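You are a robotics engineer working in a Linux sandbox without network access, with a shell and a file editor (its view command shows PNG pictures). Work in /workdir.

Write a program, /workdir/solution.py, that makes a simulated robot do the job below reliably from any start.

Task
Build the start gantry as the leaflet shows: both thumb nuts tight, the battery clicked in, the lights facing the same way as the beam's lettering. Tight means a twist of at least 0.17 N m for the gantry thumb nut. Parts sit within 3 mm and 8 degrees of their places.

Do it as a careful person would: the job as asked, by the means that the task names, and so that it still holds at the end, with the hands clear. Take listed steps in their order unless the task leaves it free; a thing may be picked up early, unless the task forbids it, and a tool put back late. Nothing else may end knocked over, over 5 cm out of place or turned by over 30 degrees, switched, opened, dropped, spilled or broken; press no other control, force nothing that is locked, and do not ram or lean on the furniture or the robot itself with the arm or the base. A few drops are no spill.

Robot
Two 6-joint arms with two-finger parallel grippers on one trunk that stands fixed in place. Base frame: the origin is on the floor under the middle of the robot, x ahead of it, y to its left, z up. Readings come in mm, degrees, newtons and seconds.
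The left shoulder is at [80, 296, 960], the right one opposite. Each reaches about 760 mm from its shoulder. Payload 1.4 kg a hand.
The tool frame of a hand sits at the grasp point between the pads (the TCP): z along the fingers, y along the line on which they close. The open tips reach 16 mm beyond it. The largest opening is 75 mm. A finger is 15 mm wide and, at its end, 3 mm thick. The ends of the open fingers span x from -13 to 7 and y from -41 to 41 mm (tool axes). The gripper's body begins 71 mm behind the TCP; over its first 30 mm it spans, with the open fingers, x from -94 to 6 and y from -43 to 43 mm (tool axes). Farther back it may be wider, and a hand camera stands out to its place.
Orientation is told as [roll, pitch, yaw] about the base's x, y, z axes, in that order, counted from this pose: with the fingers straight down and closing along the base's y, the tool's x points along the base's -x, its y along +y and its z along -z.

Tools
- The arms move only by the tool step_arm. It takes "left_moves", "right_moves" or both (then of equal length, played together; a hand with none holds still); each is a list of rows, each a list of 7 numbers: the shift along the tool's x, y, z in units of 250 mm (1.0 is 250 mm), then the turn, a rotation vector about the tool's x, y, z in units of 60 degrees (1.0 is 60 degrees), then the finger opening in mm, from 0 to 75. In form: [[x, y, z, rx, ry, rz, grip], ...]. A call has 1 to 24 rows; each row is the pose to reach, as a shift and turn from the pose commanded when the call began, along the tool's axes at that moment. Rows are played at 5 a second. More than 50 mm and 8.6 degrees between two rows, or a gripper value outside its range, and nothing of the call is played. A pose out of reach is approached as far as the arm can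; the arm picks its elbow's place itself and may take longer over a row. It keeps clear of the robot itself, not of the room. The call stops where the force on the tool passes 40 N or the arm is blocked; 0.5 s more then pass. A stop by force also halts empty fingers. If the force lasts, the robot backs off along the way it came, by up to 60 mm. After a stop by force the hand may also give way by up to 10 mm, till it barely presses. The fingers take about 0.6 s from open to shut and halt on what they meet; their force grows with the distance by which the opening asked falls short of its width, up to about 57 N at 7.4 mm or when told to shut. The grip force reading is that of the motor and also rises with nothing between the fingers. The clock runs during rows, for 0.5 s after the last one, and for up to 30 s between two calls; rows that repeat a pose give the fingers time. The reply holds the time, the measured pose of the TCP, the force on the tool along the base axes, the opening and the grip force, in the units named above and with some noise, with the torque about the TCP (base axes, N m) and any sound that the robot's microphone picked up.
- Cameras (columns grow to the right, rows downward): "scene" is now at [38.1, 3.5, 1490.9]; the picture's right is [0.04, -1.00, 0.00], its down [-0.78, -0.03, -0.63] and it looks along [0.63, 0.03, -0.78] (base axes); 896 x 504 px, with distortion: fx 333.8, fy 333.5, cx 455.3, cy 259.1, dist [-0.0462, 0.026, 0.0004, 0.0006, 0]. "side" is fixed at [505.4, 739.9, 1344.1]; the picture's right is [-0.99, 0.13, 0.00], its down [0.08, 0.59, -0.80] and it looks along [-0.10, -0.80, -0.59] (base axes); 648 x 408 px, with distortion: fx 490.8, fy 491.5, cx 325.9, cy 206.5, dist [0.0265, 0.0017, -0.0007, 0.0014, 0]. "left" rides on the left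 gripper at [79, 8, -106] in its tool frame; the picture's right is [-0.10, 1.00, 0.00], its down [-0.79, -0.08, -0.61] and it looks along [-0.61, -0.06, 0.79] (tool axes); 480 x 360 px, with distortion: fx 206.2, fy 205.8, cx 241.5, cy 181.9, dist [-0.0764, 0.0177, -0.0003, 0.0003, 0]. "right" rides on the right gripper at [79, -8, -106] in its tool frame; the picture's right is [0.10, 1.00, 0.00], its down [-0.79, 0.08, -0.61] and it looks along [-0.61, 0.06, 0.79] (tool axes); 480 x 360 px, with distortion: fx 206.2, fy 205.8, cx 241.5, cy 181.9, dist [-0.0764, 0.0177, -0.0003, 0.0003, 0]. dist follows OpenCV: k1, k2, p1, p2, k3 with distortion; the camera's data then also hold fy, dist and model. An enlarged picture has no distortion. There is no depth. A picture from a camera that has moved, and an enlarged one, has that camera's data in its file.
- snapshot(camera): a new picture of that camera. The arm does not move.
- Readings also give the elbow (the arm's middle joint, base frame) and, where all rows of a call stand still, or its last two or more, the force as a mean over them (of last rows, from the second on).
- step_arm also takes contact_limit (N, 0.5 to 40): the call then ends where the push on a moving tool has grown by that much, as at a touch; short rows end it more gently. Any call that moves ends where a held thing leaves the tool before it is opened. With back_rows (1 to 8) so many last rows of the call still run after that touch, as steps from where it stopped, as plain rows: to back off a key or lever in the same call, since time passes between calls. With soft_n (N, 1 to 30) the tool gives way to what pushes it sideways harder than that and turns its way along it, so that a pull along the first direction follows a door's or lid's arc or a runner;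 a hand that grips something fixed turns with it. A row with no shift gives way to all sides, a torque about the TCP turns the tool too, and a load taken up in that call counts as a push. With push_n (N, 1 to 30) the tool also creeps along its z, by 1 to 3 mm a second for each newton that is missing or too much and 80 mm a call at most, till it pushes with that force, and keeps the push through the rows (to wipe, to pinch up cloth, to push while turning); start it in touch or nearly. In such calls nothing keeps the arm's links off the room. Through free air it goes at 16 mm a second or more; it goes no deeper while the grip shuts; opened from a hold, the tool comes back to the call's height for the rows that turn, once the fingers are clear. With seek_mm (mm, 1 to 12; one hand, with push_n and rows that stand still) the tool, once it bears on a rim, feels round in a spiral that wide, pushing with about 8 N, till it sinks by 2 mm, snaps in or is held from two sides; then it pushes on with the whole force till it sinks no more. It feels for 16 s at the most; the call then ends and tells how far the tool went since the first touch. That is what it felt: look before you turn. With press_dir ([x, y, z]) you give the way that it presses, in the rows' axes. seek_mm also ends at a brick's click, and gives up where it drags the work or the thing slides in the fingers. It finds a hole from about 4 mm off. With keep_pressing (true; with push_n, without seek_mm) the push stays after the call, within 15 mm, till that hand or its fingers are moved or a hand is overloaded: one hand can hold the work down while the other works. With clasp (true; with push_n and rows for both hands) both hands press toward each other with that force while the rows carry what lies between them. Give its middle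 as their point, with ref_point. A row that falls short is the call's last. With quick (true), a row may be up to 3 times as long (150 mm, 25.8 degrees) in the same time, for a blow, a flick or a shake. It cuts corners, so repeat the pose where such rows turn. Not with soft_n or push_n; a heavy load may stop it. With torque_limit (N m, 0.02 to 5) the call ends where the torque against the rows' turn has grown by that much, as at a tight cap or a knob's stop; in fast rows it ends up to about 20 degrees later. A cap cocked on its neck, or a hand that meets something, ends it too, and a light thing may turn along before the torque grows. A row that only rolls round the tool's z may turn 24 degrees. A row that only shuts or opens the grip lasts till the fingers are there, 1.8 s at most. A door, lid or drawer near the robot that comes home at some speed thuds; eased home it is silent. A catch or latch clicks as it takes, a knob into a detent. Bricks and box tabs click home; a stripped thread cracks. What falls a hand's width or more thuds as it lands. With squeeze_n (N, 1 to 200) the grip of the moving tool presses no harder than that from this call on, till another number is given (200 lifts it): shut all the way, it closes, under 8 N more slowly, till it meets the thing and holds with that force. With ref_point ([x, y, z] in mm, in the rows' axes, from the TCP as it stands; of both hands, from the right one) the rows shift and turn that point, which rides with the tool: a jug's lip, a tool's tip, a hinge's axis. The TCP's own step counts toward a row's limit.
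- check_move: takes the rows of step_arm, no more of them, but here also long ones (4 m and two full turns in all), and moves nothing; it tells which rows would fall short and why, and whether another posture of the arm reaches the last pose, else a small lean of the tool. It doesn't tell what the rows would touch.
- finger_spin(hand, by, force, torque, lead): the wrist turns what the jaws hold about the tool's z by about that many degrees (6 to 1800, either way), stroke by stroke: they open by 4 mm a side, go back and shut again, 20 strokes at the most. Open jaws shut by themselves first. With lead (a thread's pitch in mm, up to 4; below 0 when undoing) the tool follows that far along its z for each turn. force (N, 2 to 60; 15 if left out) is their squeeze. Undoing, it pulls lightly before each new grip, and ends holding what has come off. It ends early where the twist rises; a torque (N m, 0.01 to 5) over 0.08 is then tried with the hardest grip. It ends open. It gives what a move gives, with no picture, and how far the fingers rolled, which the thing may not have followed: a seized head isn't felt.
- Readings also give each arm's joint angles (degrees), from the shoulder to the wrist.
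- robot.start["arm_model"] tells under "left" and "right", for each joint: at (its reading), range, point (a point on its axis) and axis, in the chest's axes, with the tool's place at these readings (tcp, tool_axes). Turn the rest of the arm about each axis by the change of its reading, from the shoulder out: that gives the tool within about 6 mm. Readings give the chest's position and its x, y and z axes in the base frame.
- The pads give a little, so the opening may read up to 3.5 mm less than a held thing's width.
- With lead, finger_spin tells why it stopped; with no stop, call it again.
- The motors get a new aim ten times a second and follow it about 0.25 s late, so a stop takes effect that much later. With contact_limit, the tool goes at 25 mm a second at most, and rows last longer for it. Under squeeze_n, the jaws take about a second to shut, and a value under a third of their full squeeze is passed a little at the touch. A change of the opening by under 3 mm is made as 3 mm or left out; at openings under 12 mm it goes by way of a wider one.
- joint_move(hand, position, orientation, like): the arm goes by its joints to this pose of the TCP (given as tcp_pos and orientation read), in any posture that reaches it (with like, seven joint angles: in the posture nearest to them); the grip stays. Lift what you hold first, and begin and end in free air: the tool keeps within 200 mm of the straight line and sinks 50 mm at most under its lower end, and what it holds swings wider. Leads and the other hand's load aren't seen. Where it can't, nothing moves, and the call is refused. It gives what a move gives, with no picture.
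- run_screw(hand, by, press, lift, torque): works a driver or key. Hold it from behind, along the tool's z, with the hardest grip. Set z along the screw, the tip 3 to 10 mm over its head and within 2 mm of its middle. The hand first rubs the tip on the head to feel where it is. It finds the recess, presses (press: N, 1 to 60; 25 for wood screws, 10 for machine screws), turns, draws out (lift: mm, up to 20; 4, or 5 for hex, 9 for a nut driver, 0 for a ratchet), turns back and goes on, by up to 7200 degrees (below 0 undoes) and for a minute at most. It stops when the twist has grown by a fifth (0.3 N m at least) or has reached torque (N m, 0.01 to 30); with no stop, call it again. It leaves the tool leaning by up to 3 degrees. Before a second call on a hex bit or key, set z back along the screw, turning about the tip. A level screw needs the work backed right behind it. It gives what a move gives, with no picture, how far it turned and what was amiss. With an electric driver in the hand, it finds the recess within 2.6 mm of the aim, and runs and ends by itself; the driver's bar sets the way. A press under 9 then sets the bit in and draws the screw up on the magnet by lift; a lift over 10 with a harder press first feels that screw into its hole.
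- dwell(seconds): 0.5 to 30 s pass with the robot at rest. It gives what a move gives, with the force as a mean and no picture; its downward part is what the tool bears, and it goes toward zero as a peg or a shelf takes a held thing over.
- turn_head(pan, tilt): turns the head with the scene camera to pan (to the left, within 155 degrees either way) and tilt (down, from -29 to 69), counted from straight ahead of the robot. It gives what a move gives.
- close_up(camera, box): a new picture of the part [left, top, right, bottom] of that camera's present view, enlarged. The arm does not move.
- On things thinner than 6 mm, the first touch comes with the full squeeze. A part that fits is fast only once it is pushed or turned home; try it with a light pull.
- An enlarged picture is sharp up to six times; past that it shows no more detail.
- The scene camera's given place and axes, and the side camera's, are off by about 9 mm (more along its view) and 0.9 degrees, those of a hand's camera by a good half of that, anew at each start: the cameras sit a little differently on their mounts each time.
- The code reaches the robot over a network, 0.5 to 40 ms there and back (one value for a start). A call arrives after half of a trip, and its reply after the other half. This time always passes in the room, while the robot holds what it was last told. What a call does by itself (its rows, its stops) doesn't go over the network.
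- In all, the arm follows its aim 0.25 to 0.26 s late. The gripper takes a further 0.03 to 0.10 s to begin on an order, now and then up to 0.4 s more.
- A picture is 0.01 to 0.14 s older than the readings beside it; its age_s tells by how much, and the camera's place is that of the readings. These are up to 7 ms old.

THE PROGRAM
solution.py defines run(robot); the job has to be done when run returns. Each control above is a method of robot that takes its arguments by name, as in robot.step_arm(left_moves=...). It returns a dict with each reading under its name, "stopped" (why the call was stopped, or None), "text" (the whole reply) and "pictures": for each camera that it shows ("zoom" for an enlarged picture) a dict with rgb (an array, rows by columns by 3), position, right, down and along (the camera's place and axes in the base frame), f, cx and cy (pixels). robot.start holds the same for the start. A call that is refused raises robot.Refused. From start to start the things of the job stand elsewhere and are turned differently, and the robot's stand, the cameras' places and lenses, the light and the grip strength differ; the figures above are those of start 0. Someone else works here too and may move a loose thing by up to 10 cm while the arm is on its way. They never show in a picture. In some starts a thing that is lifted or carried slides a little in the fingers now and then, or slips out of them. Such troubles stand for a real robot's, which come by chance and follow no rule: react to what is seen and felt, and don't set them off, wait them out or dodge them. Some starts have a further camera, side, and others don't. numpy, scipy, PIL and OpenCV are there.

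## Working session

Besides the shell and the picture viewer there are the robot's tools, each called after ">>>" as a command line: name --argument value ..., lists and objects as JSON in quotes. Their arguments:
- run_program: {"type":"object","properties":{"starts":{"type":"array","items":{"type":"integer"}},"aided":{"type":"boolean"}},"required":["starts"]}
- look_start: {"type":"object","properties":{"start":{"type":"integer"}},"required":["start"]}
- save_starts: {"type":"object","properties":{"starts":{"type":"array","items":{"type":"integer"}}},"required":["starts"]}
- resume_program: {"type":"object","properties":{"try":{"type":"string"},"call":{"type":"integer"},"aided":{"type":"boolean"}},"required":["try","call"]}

Start 0 reads:
t: 0.0
left_tcp_pos: [310.7, 245.1, 958.5]
left_orientation: [0.1, -0.1, -0.3]
left_contact_force: [-0.2, 0.0, 0.1]
left_moment: [-0.02, -0.01, -0.01]
left_width: 75.0
left_finger_force: 0.1
left_joint angles: [10.6, 6.1, 0.0, 103.0, 70.8, 90.1, 10.4]
left_elbow: [107.0, 291.0, 1221.9]
right_tcp_pos: [285.1, -422.7, 994.8]
right_orientation: [-0.2, 1.3, -0.8]
right_contact_force: [0.4, -0.1, -0.3]
right_moment: [0.02, 0.0, 0.03]
right_width: 75.0
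right_finger_force: 0.1
right_joint angles: [-24.2, 6.3, 0.0, 94.9, 80.0, 90.7, -23.5]
right_elbow: [103.8, -320.0, 1222.0]
chest position: [-0.1, -0.1, 959.9]
chest axes: [[1.0, -0.0002, 0.0], [0.0002, 1.0, 0.0], [0.0, 0.0, 1.0]]
head pan, tilt: [2.4, 51.0]
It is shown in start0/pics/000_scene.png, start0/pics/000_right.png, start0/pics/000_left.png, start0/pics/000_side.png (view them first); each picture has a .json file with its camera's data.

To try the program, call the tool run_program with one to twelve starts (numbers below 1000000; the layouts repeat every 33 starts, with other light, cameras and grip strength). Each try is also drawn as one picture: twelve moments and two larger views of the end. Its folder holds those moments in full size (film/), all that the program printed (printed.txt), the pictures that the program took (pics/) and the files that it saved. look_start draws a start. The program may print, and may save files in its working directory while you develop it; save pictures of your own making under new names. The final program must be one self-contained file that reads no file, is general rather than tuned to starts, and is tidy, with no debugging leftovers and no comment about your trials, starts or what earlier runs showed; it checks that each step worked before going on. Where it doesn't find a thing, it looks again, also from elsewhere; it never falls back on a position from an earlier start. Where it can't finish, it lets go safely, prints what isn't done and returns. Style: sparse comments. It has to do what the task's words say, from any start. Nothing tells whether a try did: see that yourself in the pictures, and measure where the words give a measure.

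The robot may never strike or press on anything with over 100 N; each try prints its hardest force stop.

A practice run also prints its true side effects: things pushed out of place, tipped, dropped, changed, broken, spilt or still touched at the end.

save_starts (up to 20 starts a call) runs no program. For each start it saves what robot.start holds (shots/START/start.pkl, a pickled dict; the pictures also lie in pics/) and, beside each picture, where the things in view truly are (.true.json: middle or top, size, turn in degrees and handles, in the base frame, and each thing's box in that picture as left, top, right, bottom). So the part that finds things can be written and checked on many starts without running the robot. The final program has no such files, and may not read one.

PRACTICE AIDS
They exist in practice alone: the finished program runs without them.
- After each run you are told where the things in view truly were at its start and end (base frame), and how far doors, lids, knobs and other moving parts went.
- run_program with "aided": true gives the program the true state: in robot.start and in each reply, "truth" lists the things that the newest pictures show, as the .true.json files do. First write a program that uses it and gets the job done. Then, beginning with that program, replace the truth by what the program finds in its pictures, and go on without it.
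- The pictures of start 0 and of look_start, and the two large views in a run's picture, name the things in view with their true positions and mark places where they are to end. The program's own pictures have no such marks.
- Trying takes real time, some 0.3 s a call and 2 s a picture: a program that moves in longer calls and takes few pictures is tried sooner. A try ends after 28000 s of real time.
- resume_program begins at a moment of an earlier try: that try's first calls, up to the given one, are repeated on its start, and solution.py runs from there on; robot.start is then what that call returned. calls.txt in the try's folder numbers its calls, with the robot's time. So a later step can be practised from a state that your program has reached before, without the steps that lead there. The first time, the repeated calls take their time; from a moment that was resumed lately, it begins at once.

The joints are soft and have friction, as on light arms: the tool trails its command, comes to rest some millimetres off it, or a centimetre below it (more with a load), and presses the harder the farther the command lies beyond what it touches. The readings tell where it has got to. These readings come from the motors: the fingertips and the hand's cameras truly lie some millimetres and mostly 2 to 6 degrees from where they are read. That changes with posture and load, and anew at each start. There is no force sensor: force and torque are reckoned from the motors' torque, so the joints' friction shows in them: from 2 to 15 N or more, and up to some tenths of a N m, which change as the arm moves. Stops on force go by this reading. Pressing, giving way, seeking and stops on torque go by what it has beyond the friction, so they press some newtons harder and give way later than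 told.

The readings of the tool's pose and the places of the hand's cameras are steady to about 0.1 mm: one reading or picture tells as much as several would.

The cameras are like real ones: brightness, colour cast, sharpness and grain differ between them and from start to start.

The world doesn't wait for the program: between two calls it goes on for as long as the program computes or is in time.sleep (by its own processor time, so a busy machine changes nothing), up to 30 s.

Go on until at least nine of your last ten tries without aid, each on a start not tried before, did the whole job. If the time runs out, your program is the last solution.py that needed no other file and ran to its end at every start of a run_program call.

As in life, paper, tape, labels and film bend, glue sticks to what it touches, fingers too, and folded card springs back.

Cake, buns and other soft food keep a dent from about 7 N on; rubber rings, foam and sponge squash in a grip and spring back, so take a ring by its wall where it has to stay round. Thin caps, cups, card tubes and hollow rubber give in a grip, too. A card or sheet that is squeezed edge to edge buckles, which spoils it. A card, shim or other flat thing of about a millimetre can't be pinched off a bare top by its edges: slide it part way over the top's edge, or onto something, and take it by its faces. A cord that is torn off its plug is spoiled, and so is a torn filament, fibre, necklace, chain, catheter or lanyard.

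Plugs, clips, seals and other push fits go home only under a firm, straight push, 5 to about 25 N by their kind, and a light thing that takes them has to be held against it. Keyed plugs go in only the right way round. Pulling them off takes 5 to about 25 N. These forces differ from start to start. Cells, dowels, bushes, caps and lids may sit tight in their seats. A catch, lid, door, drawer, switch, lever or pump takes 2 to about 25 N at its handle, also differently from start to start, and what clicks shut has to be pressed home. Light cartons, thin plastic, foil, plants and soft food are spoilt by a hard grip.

```bash
cd /workdir; ls -laR . | head -60; cat start0/pics/*.json | head -150; nproc; free -g
```

```text
.:
total 16
drwxr-xr-x  4 agent agent 4096 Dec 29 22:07 .
drwxr-xr-x 22 root  root  4096 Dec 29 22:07 ..
drwxr-xr-x  2 agent agent 4096 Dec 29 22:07 pics
drwxr-xr-x  3 agent agent 4096 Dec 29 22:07 start0

./pics:
total 8
drwxr-xr-x 2 agent agent 4096 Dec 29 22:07 .
drwxr-xr-x 4 agent agent 4096 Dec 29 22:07 ..

./start0:
total 12
drwxr-xr-x 3 agent agent 4096 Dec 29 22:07 .
drwxr-xr-x 4 agent agent 4096 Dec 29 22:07 ..
drwxr-xr-x 2 agent agent 4096 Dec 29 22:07 pics

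./start0/pics:
total 1404
drwxr-xr-x 2 agent agent   4096 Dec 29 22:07 .
drwxr-xr-x 3 agent agent   4096 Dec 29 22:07 ..
-rw-r--r-- 1 agent agent    276 Jan  1  1970 000_left.json
-rw-r--r-- 1 agent agent 239526 Jan  1  1970 000_left.png
-rw-r--r-- 1 agent agent    277 Jan  1  1970 000_right.json
-rw-r--r-- 1 agent agent 274175 Jan  1  1970 000_right.png
-rw-r--r-- 1 agent agent    270 Jan  1  1970 000_scene.json
-rw-r--r-- 1 agent agent 527389 Jan  1  1970 000_scene.png
-rw-r--r-- 1 agent agent    274 Jan  1  1970 000_side.json
-rw-r--r-- 1 agent agent 367378 Jan  1  1970 000_side.png
{"position": [230.4, 252.7, 1066.1], "right": [0.1005, 0.9949, 0.0011], "down": [0.7856, -0.0801, 0.6135], "along": [0.6105, -0.0608, -0.7897], "f": 206.2, "cx": 241.5, "cy": 181.9, "fy": 205.8, "dist": [-0.0764, 0.0177, -0.0003, 0.0003, 0], "model": "radial", "age_s": 0.041}{"position": [208.1, -429.5, 1102.4], "right": [-0.0865, 0.9962, -0.0009], "down": [0.8012, 0.0701, 0.5942], "along": [0.5921, 0.0507, -0.8043], "f": 206.2, "cx": 241.5, "cy": 181.9, "fy": 205.8, "dist": [-0.0764, 0.0177, -0.0003, 0.0003, 0], "model": "radial", "age_s": 0.031}{"position": [38.1, 3.5, 1490.9], "right": [0.0415, -0.9991, 0.0], "down": [-0.7761, -0.0322, -0.6298], "along": [0.6292, 0.0261, -0.7768], "f": 333.8, "cx": 455.3, "cy": 259.1, "fy": 333.5, "dist": [-0.0462, 0.026, 0.0004, 0.0006, 0], "model": "radial", "age_s": 0.031}{"position": [505.4, 739.9, 1344.1], "right": [-0.9918, 0.1274, 0.0], "down": [0.0758, 0.5896, -0.8041], "along": [-0.1025, -0.7976, -0.5945], "f": 490.8, "cx": 325.9, "cy": 206.5, "fy": 491.5, "dist": [0.0265, 0.0017, -0.0007, 0.0014, 0], "model": "radial", "age_s": 0.109}2
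               total        used        free      shared  buff/cache   available
Mem:               3           0           3           0           0           3
Swap:              0           0           0
```

View /workdir/start0/pics/000_scene.png

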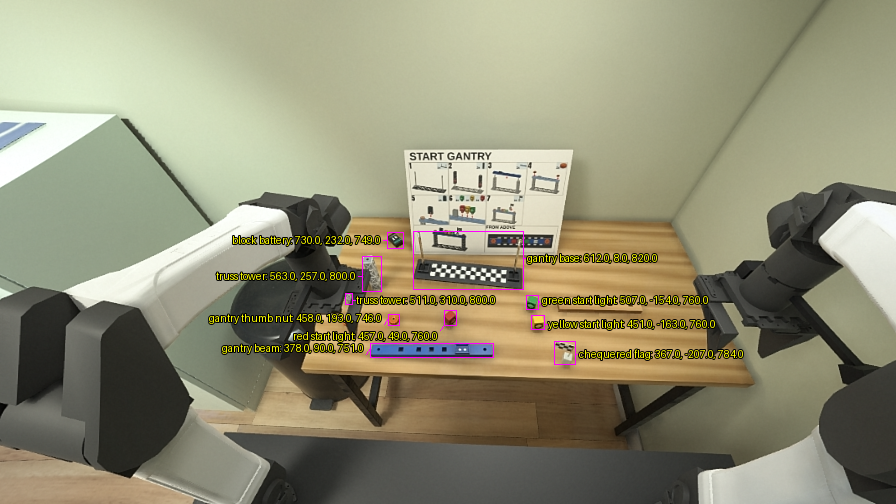

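View /workdir/start0/pics/000_right.png

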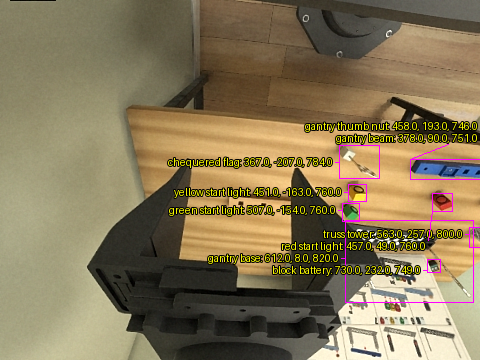

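View /workdir/start0/pics/000_left.png

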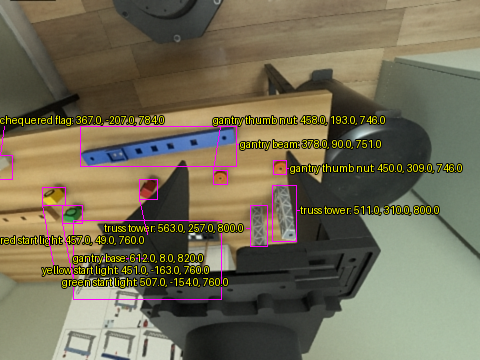

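View /workdir/start0/pics/000_side.png

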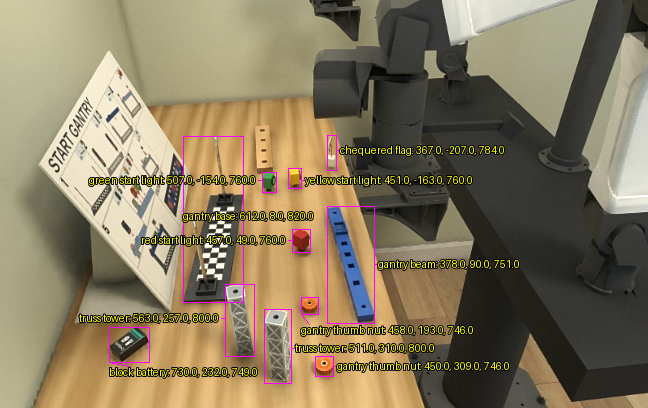

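```bash
cd /workdir; cat > solution.py <<'EOF'
def run(robot):
    print(robot.start.keys())
    for k,v in robot.start.items():
        if k!='pictures': print(k, v)
    r=robot.close_up(camera="scene", box=[395,140,585,265])
    print(r['text'])
    r=robot.close_up(camera="scene", box=[400,155,490,230])
    r=robot.close_up(camera="scene", box=[485,155,575,230])
    r=robot.close_up(camera="scene", box=[400,190,490,260])
    r=robot.close_up(camera="scene", box=[480,190,570,260])
    r=robot.close_up(camera="scene", box=[400,220,540,300])
    r=robot.close_up(camera="scene", box=[360,300,500,370])
    r=robot.close_up(camera="scene", box=[510,285,650,375])
    r=robot.close_up(camera="scene", box=[330,225,420,330])
    print({k:(v if k!='rgb' else v.shape) for k,v in r['pictures']['zoom'].items()})
EOF
python3 -V; python3 -c "import cv2,scipy,numpy;print(cv2.__version__,scipy.__version__,numpy.__version__)"; pip list 2>/dev/null
```

```text
Python 3.13.15
4.12.0 1.16.1 2.3.5
```

>>> run_program --starts '[0]' --aided true

```text
start 0: the program ran to its end; ended at 0 s after 9 calls; force stops 0; side effects: none; picture: runs/001_start0/film.png
truly, at the start (base frame, mm): gantry base middle [612.0, 8.0, 820.0], turned 85.0 degrees; gantry beam middle [378.0, 90.0, 751.0], turned 92.0 degrees; truss tower middle [563.0, 257.0, 800.0], turned -83.0 degrees; truss tower middle [511.0, 310.0, 800.0], turned -111.0 degrees; red start light middle [457.0, 49.0, 760.0], turned -46.0 degrees; yellow start light middle [451.0, -163.0, 760.0], turned -83.0 degrees; green start light middle [507.0, -154.0, 760.0], turned -112.0 degrees; chequered flag middle [367.0, -207.0, 784.0], turned 73.0 degrees; gantry thumb nut middle [450.0, 309.0, 746.0],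 turned -62.0 degrees; gantry thumb nut middle [458.0, 193.0, 746.0], turned -8.0 degrees; block battery middle [730.0, 232.0, 749.0], turned -46.0 degrees
truly, at the end (base frame, mm): gantry base middle [612.0, 8.0, 820.0], turned 85.0 degrees; gantry beam middle [378.0, 90.0, 751.0], turned 92.0 degrees; truss tower middle [563.0, 257.0, 800.0], turned -83.0 degrees; truss tower middle [511.0, 310.0, 800.0], turned -111.0 degrees; red start light middle [457.0, 49.0, 760.0], turned -46.0 degrees; yellow start light middle [451.0, -163.0, 760.0], turned -83.0 degrees; green start light middle [507.0, -154.0, 760.0], turned -112.0 degrees; chequered flag middle [367.0, -207.0, 784.0], turned 73.0 degrees; gantry thumb nut middle [450.0, 309.0, 746.0], turned -62.0 degrees; gantry thumb nut middle [458.0, 193.0, 746.0], turned -8.0 degrees; block battery middle [730.0, 232.0, 749.0], turned -46.0 degrees
3.0, 40.0], 'yaw': -83.0, 'tilt': 0, 'foot_top_z': [740.0, 780.0]}, {'name': 'green start light', 'centre': [507.0, -154.0, 760.0], 'size': [24.0, 23.0, 40.0], 'yaw': -112.0, 'tilt': 0, 'foot_top_z': [740.0, 780.0]}, {'name': 'chequered flag', 'centre': [367.0, -207.0, 784.0], 'size': [46.0, 18.0, 88.0], 'yaw': 73.0, 'tilt': 0, 'foot_top_z': [740.0, 828.0]}, {'name': 'gantry thumb nut', 'centre': [450.0, 309.0, 746.0], 'size': [25.0, 25.0, 13.0], 'yaw': -62.0, 'tilt': 0, 'foot_top_z': [740.0, 753.0]}, {'name': 'gantry thumb nut', 'centre': [458.0, 193.0, 746.0], 'size': [25.0, 25.0, 13.0], 'yaw': -8.0, 'tilt': 0, 'foot_top_z': [740.0, 753.0]}, {'name': 'block battery', 'centre': [730.0, 232.0, 749.0], 'size': [26.0, 17.0, 46.0], 'yaw': -46.0, 'tilt': 90, 'foot_top_z': [740.0, 757.0]}]
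arm_model {'left': {'at': [10.6, 6.13, 0.0, 102.99, 70.83, 90.06, 10.36], 'range': [[-148.0, 173.0], [-88.0, 118.0], [0.0, 0.0], [2.0, 175.0], [-88.0, 88.0], [2.0, 178.0], [-118.0, 118.0]], 'point': [[60.0, 300.0, -40.9], [79.7, 296.3, 0.0], [79.7, 296.3, 0.0], [107.4, 291.1, 262.5], [354.2, 244.9, 238.9], [393.1, 237.6, 165.0], [354.3, 244.9, 129.6]], 'axis': [[0.0, 0.0, -1.0], [0.184, 0.9829, 0.0], [0.0, 0.0, 0.0], [0.184, 0.9829, 0.0], [0.184, 0.9829, 0.0], [0.9829, -0.184, 0.0008], [-0.001, -0.0009, 1.0]], 'slides': [False, False, False, False, False, False, False], 'tcp': [310.4, 245.3, -1.4], 'tool_axes': [[-1.0, 0.0043, -0.001], [0.0043, 1.0, 0.0009], [0.001, 0.0009, -1.0]]}, 'right': {'at': [-24.22, 6.26, 0.0, 94.87, 80.02, 90.69, -23.46], 'range': [[-148.0, 173.0], [-88.0, 118.0], [0.0, 0.0], [2.0, 175.0], [-88.0, 88.0], [2.0, 178.0], [-118.0, 118.0]], 'point': [[60.0, -300.0, -40.9], [78.3, -308.2, 0.0], [78.3, -308.2, 0.0], [104.5, -320.0, 262.4], [334.3, -423.3, 274.0], [369.0, -439.0, 199.3], [332.1, -422.9, 164.7]], 'axis': [[0.0, 0.0, 1.0], [0.4102, 0.912, 0.0], [0.0, 0.0, 0.0], [0.4102, 0.912, 0.0], [0.4102, 0.912, 0.0], [-0.9118, 0.4101, 0.0199], [-0.0231, -0.0028, -0.9997]], 'slides': [False, False, False, False, False, False, False], 'tcp': [285.1, -422.7, 34.8], 'tool_axes': [[-0.9997, 0.0131, 0.0231], [0.013, 0.9999, -0.0031], [-0.0231, -0.0028, -0.9997]]}}
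4.00 times; it has an f, cx and cy of its own
{'position': array([  38.1,    3.5, 1490.9]), 'right': array([ 0.0417, -0.9991,  0.    ]), 'down': array([-0.7761, -0.0324, -0.6298]), 'along': array([ 0.6292,  0.0263, -0.7768]), 'f': 1594.3, 'cx': 834.2, 'cy': 164.0, 'age_s': 0.017, 'rgb': (506, 896, 3)}
```

>>> save_starts --starts '[0,1,2,3,4,5,6,7,8,9,10,11,12,13,14,15,16,17,18,19]'

```text
shots/0: start.pkl, pics/000_scene.true.json, pics/000_right.true.json, pics/000_left.true.json, pics/000_side.true.json
shots/1: start.pkl, pics/000_scene.true.json, pics/000_right.true.json, pics/000_left.true.json, pics/000_side.true.json
shots/2: start.pkl, pics/000_scene.true.json, pics/000_right.true.json, pics/000_left.true.json, pics/000_side.true.json
shots/3: start.pkl, pics/000_scene.true.json, pics/000_right.true.json, pics/000_left.true.json, pics/000_side.true.json
shots/4: start.pkl, pics/000_scene.true.json, pics/000_right.true.json, pics/000_left.true.json, pics/000_side.true.json
shots/5: start.pkl, pics/000_scene.true.json, pics/000_right.true.json, pics/000_left.true.json, pics/000_side.true.json
shots/6: start.pkl, pics/000_scene.true.json, pics/000_right.true.json, pics/000_left.true.json, pics/000_side.true.json
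shots/7: start.pkl, pics/000_scene.true.json, pics/000_right.true.json, pics/000_left.true.json, pics/000_side.true.json
shots/8: start.pkl, pics/000_scene.true.json, pics/000_right.true.json, pics/000_left.true.json, pics/000_side.true.json
shots/9: start.pkl, pics/000_scene.true.json, pics/000_right.true.json, pics/000_left.true.json, pics/000_side.true.json
shots/10: start.pkl, pics/000_scene.true.json, pics/000_right.true.json, pics/000_left.true.json, pics/000_side.true.json
shots/11: start.pkl, pics/000_scene.true.json, pics/000_right.true.json, pics/000_left.true.json, pics/000_side.true.json
shots/12: start.pkl, pics/000_scene.true.json, pics/000_right.true.json, pics/000_left.true.json, pics/000_side.true.json
shots/13: start.pkl, pics/000_scene.true.json, pics/000_right.true.json, pics/000_left.true.json, pics/000_side.true.json
shots/14: start.pkl, pics/000_scene.true.json, pics/000_right.true.json, pics/000_left.true.json, pics/000_side.true.json
shots/15: start.pkl, pics/000_scene.true.json, pics/000_right.true.json, pics/000_left.true.json, pics/000_side.true.json
shots/16: start.pkl, pics/000_scene.true.json, pics/000_right.true.json, pics/000_left.true.json, pics/000_side.true.json
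shots/17: start.pkl, pics/000_scene.true.json, pics/000_right.true.json, pics/000_left.true.json, pics/000_side.true.json
shots/18: start.pkl, pics/000_scene.true.json, pics/000_right.true.json, pics/000_left.true.json, pics/000_side.true.json
shots/19: start.pkl, pics/000_scene.true.json, pics/000_right.true.json, pics/000_left.true.json, pics/000_side.true.json
```

```bash
cd /workdir; ls -R runs/001_start0 | head -50; cat runs/001_start0/printed.txt | head -40 | cut -c1-3000; cat runs/001_start0/calls.txt; cat shots/0/pics/000_scene.true.json
```

```text
runs/001_start0:
calls.txt
film
film.png
pics
printed.txt
solution.py

runs/001_start0/film:
00_0s.png
01_0s.png
02_0s.png
03_0s.png
04_0s.png
05_0s.png
06_0s.png
07_0s.png
08_0s.png
09_0s.png
10_0s.png
11_0s.png

runs/001_start0/pics:
000_left.json
000_left.png
000_right.json
000_right.png
000_scene.json
000_scene.png
000_side.json
000_side.png
001_zoom.json
001_zoom.png
002_zoom.json
002_zoom.png
003_zoom.json
003_zoom.png
004_zoom.json
004_zoom.png
005_zoom.json
005_zoom.png
006_zoom.json
006_zoom.png
007_zoom.json
007_zoom.png
008_zoom.json
008_zoom.png
009_zoom.json
009_zoom.png
dict_keys(['stopped', 'text', 't', 'left_tcp_pos', 'left_orientation', 'left_contact_force', 'left_moment', 'left_width', 'left_finger_force', 'left_joint angles', 'left_elbow', 'right_tcp_pos', 'right_orientation', 'right_contact_force', 'right_moment', 'right_width', 'right_finger_force', 'right_joint angles', 'right_elbow', 'chest position', 'chest axes', 'head pan, tilt', 'truth', 'pictures', 'arm_model'])
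stopped None
text t: 0.0
left_tcp_pos: [310.7, 245.1, 958.5]
left_orientation: [0.1, -0.1, -0.3]
left_contact_force: [-0.2, 0.0, 0.1]
left_moment: [-0.02, -0.01, -0.01]
left_width: 75.0
left_finger_force: 0.1
left_joint angles: [10.6, 6.1, 0.0, 103.0, 70.8, 90.1, 10.4]
left_elbow: [107.0, 291.0, 1221.9]
right_tcp_pos: [285.1, -422.7, 994.8]
right_orientation: [-0.2, 1.3, -0.8]
right_contact_force: [0.4, -0.1, -0.3]
right_moment: [0.02, 0.0, 0.03]
right_width: 75.0
right_finger_force: 0.1
right_joint angles: [-24.2, 6.3, 0.0, 94.9, 80.0, 90.7, -23.5]
right_elbow: [103.8, -320.0, 1222.0]
chest position: [-0.1, -0.1, 959.9]
chest axes: [[1.0, -0.0002, 0.0], [0.0002, 1.0, 0.0], [0.0, 0.0, 1.0]]
head pan, tilt: [2.4, 51.0]
t 0.0
left_tcp_pos [310.7, 245.1, 958.5]
left_orientation [0.1, -0.1, -0.3]
left_contact_force [-0.2, 0.0, 0.1]
left_moment [-0.02, -0.01, -0.01]
left_width 75.0
left_finger_force 0.1
left_joint angles [10.6, 6.1, 0.0, 103.0, 70.8, 90.1, 10.4]
left_elbow [107.0, 291.0, 1221.9]
right_tcp_pos [285.1, -422.7, 994.8]
right_orientation [-0.2, 1.3, -0.8]
right_contact_force [0.4, -0.1, -0.3]
right_moment [0.02, 0.0, 0.03]
right_width 75.0
right_finger_force 0.1
right_joint angles [-24.2, 6.3, 0.0, 94.9, 80.0, 90.7, -23.5]
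right_elbow [103.8, -320.0, 1222.0]
chest position [-0.1, -0.1, 959.9]
1 0.1 s close_up
2 0.1 s close_up
3 0.1 s close_up
4 0.1 s close_up
5 0.1 s close_up
6 0.2 s close_up
7 0.2 s close_up
8 0.2 s close_up
9 0.2 s close_up
{"time_s": 0.0, "things": [{"name": "gantry base", "centre": [612.0, 8.0, 820.0], "size": [300.0, 70.0, 159.0], "yaw": 85.0, "tilt": 0, "foot_top_z": [740.0, 899.0], "box": [413, 231, 523, 289]}, {"name": "gantry beam", "centre": [378.0, 90.0, 751.0], "size": [286.0, 26.0, 23.0], "yaw": 92.0, "tilt": 0, "foot_top_z": [740.0, 763.0], "box": [370, 343, 493, 357]}, {"name": "truss tower", "centre": [563.0, 257.0, 800.0], "size": [24.0, 24.0, 120.0], "yaw": -83.0, "tilt": 0, "foot_top_z": [740.0, 860.0], "box": [362, 256, 381, 291]}, {"name": "truss tower", "centre": [511.0, 310.0, 800.0], "size": [24.0, 24.0, 120.0], "yaw": -111.0, "tilt": 0, "foot_top_z": [740.0, 860.0], "box": [345, 293, 352, 304]}, {"name": "red start light", "centre": [457.0, 49.0, 760.0], "size": [24.0, 23.0, 40.0], "yaw": -46.0, "tilt": 0, "foot_top_z": [740.0, 780.0], "box": [444, 310, 456, 325]}, {"name": "yellow start light", "centre": [451.0, -163.0, 760.0], "size": [24.0, 23.0, 40.0], "yaw": -83.0, "tilt": 0, "foot_top_z": [740.0, 780.0], "box": [531, 315, 544, 329]}, {"name": "green start light", "centre": [507.0, -154.0, 760.0], "size": [24.0, 23.0, 40.0], "yaw": -112.0, "tilt": 0, "foot_top_z": [740.0, 780.0], "box": [526, 295, 538, 309]}, {"name": "chequered flag", "centre": [367.0, -207.0, 784.0], "size": [46.0, 18.0, 88.0], "yaw": 73.0, "tilt": 0, "foot_top_z": [740.0, 828.0], "box": [554, 341, 575, 364]}, {"name": "gantry thumb nut", "centre": [450.0, 309.0, 746.0], "size": [25.0, 25.0, 13.0], "yaw": -62.0, "tilt": 0, "foot_top_z": [740.0, 753.0]}, {"name": "gantry thumb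 nut", "centre": [458.0, 193.0, 746.0], "size": [25.0, 25.0, 13.0], "yaw": -8.0, "tilt": 0, "foot_top_z": [740.0, 753.0], "box": [388, 314, 399, 325]}, {"name": "block battery", "centre": [730.0, 232.0, 749.0], "size": [26.0, 17.0, 46.0], "yaw": -46.0, "tilt": 90, "foot_top_z": [740.0, 757.0], "box": [387, 232, 403, 248]}]}
```

View /workdir/runs/001_start0/film.png

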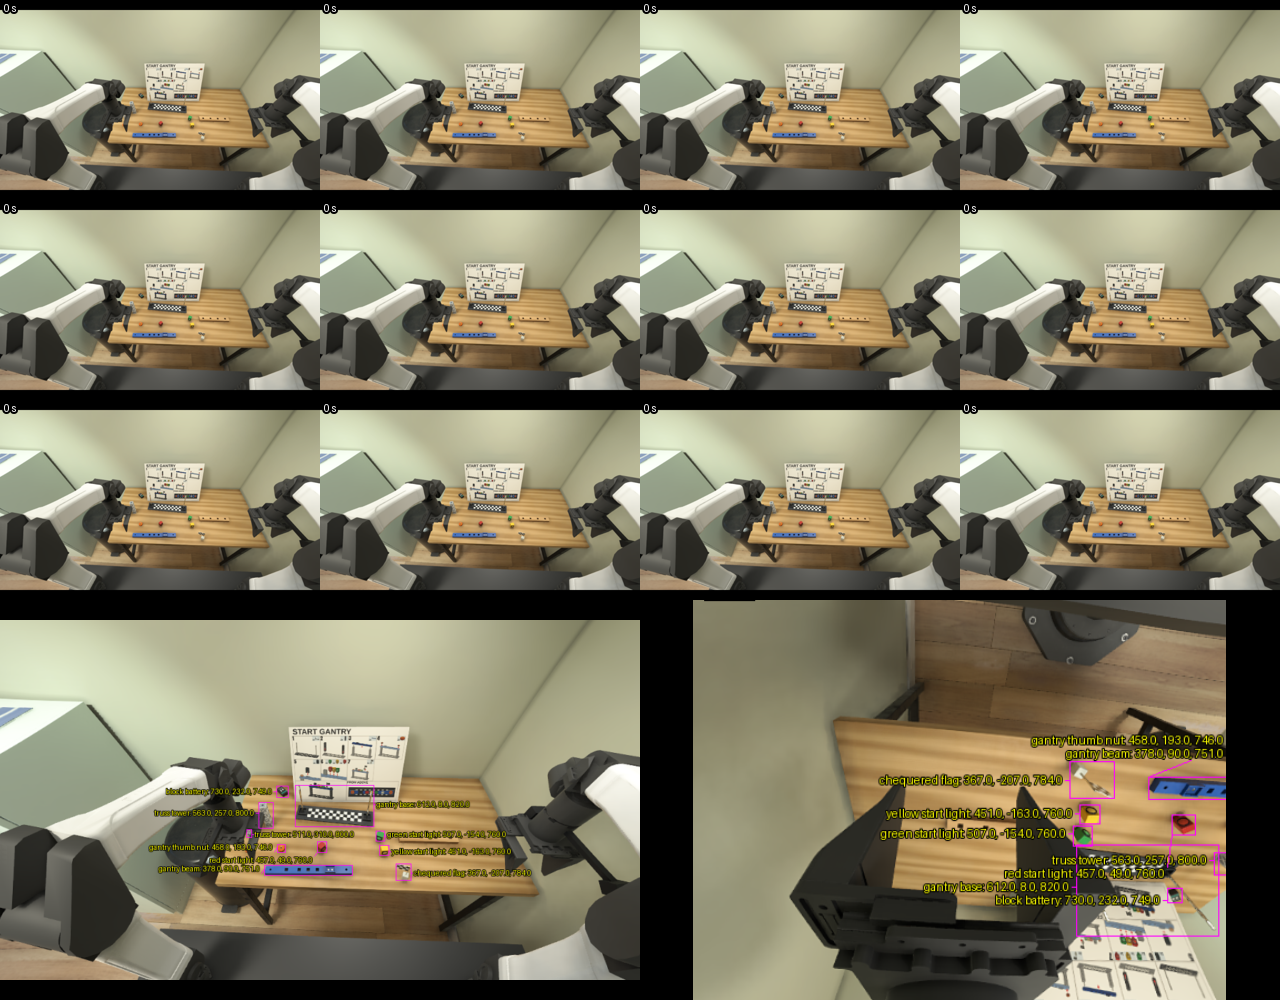

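View /workdir/runs/001_start0/pics/001_zoom.png

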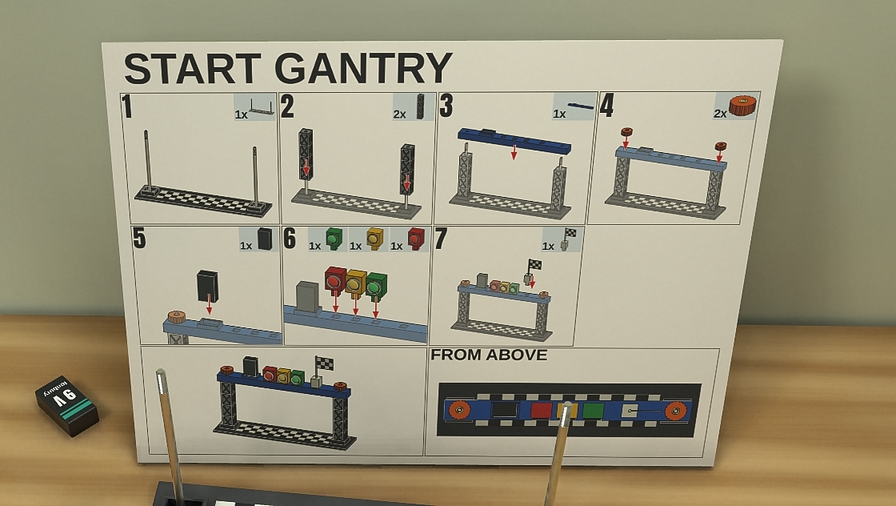

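View /workdir/runs/001_start0/pics/002_zoom.png

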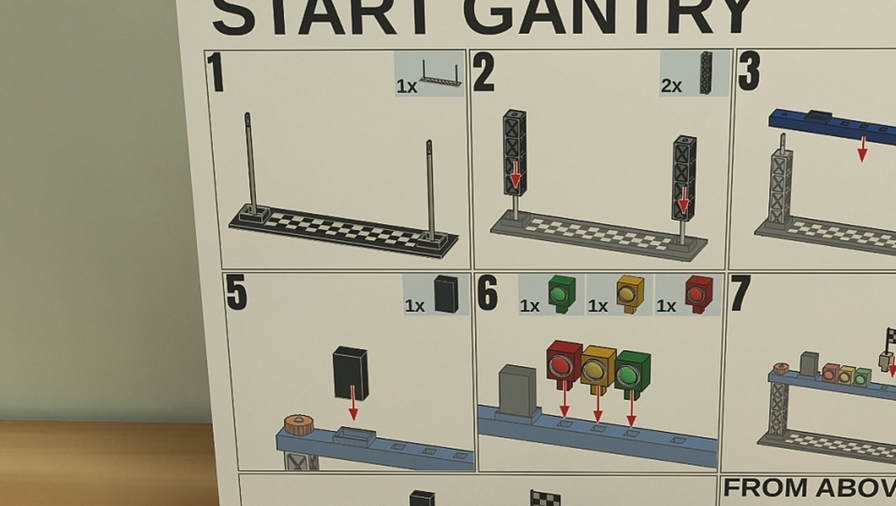

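View /workdir/runs/001_start0/pics/004_zoom.png

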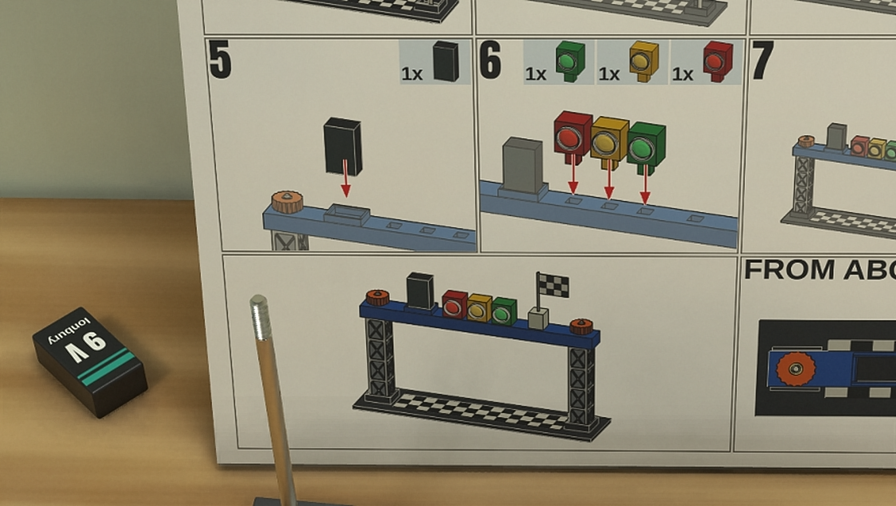

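View /workdir/runs/001_start0/pics/005_zoom.png

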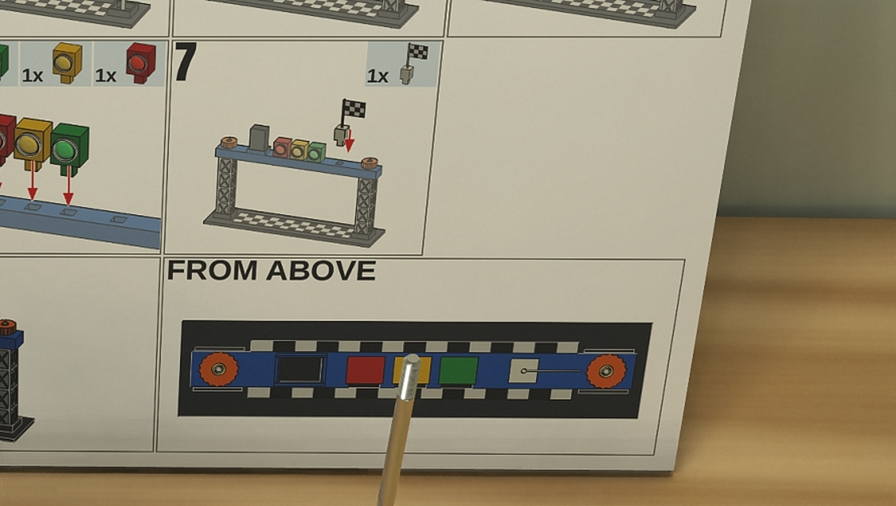

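View /workdir/runs/001_start0/pics/007_zoom.png

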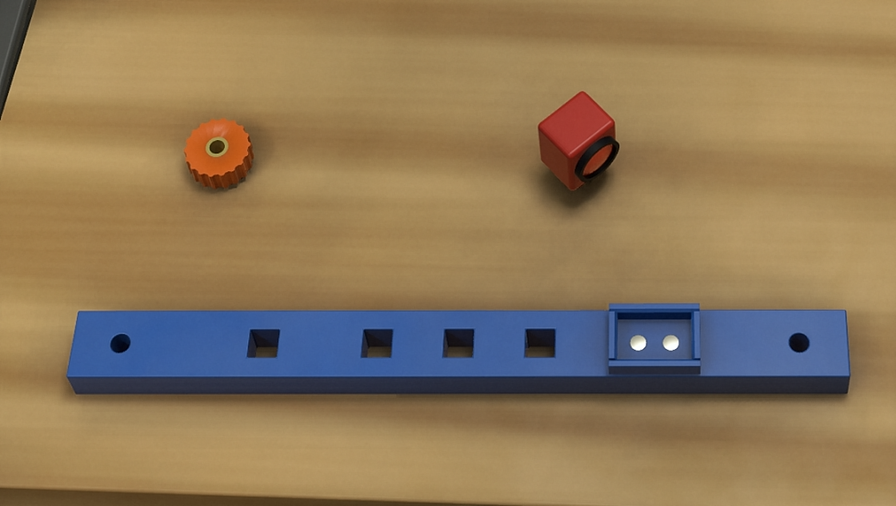

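View /workdir/runs/001_start0/pics/008_zoom.png

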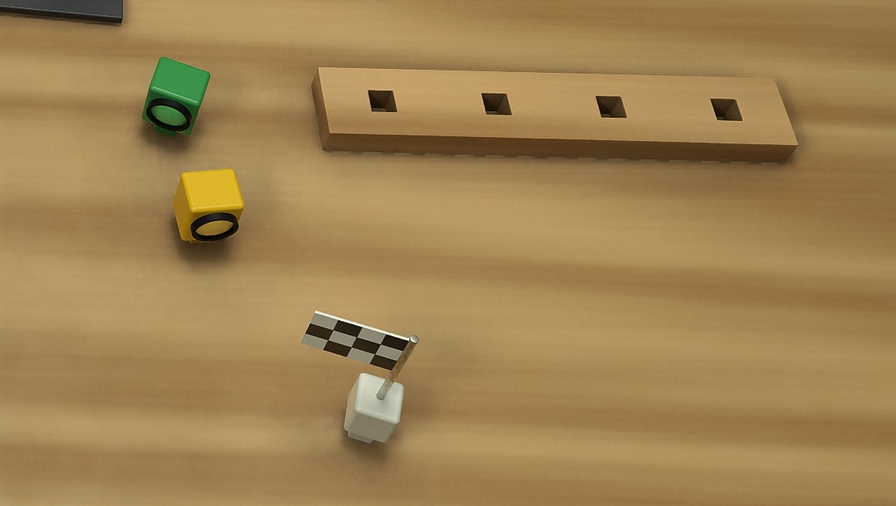

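View /workdir/runs/001_start0/pics/009_zoom.png

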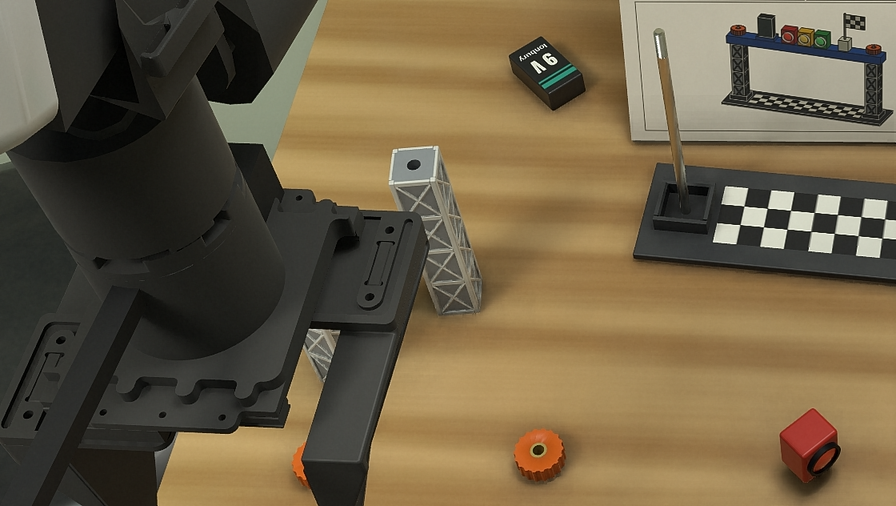

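>>> save_starts --starts '[20,21,22,23,24,25,26,27,28,29,30,31,32,33,34,35,66,67]'

```text
shots/20: start.pkl, pics/000_scene.true.json, pics/000_right.true.json, pics/000_left.true.json, pics/000_side.true.json
shots/21: start.pkl, pics/000_scene.true.json, pics/000_right.true.json, pics/000_left.true.json, pics/000_side.true.json
shots/22: start.pkl, pics/000_scene.true.json, pics/000_right.true.json, pics/000_left.true.json, pics/000_side.true.json
shots/23: start.pkl, pics/000_scene.true.json, pics/000_right.true.json, pics/000_left.true.json, pics/000_side.true.json
shots/24: start.pkl, pics/000_scene.true.json, pics/000_right.true.json, pics/000_left.true.json, pics/000_side.true.json
shots/25: start.pkl, pics/000_scene.true.json, pics/000_right.true.json, pics/000_left.true.json, pics/000_side.true.json
shots/26: start.pkl, pics/000_scene.true.json, pics/000_right.true.json, pics/000_left.true.json, pics/000_side.true.json
shots/27: start.pkl, pics/000_scene.true.json, pics/000_right.true.json, pics/000_left.true.json, pics/000_side.true.json
shots/28: start.pkl, pics/000_scene.true.json, pics/000_right.true.json, pics/000_left.true.json, pics/000_side.true.json
shots/29: start.pkl, pics/000_scene.true.json, pics/000_right.true.json, pics/000_left.true.json, pics/000_side.true.json
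shots/30: start.pkl, pics/000_scene.true.json, pics/000_right.true.json, pics/000_left.true.json, pics/000_side.true.json
shots/31: start.pkl, pics/000_scene.true.json, pics/000_right.true.json, pics/000_left.true.json, pics/000_side.true.json
shots/32: start.pkl, pics/000_scene.true.json, pics/000_right.true.json, pics/000_left.true.json, pics/000_side.true.json
shots/33: start.pkl, pics/000_scene.true.json, pics/000_right.true.json, pics/000_left.true.json, pics/000_side.true.json
shots/34: start.pkl, pics/000_scene.true.json, pics/000_right.true.json, pics/000_left.true.json, pics/000_side.true.json
shots/35: start.pkl, pics/000_scene.true.json, pics/000_right.true.json, pics/000_left.true.json, pics/000_side.true.json
shots/66: start.pkl, pics/000_scene.true.json, pics/000_right.true.json, pics/000_left.true.json, pics/000_side.true.json
shots/67: start.pkl, pics/000_scene.true.json, pics/000_right.true.json, pics/000_left.true.json, pics/000_side.true.json
```

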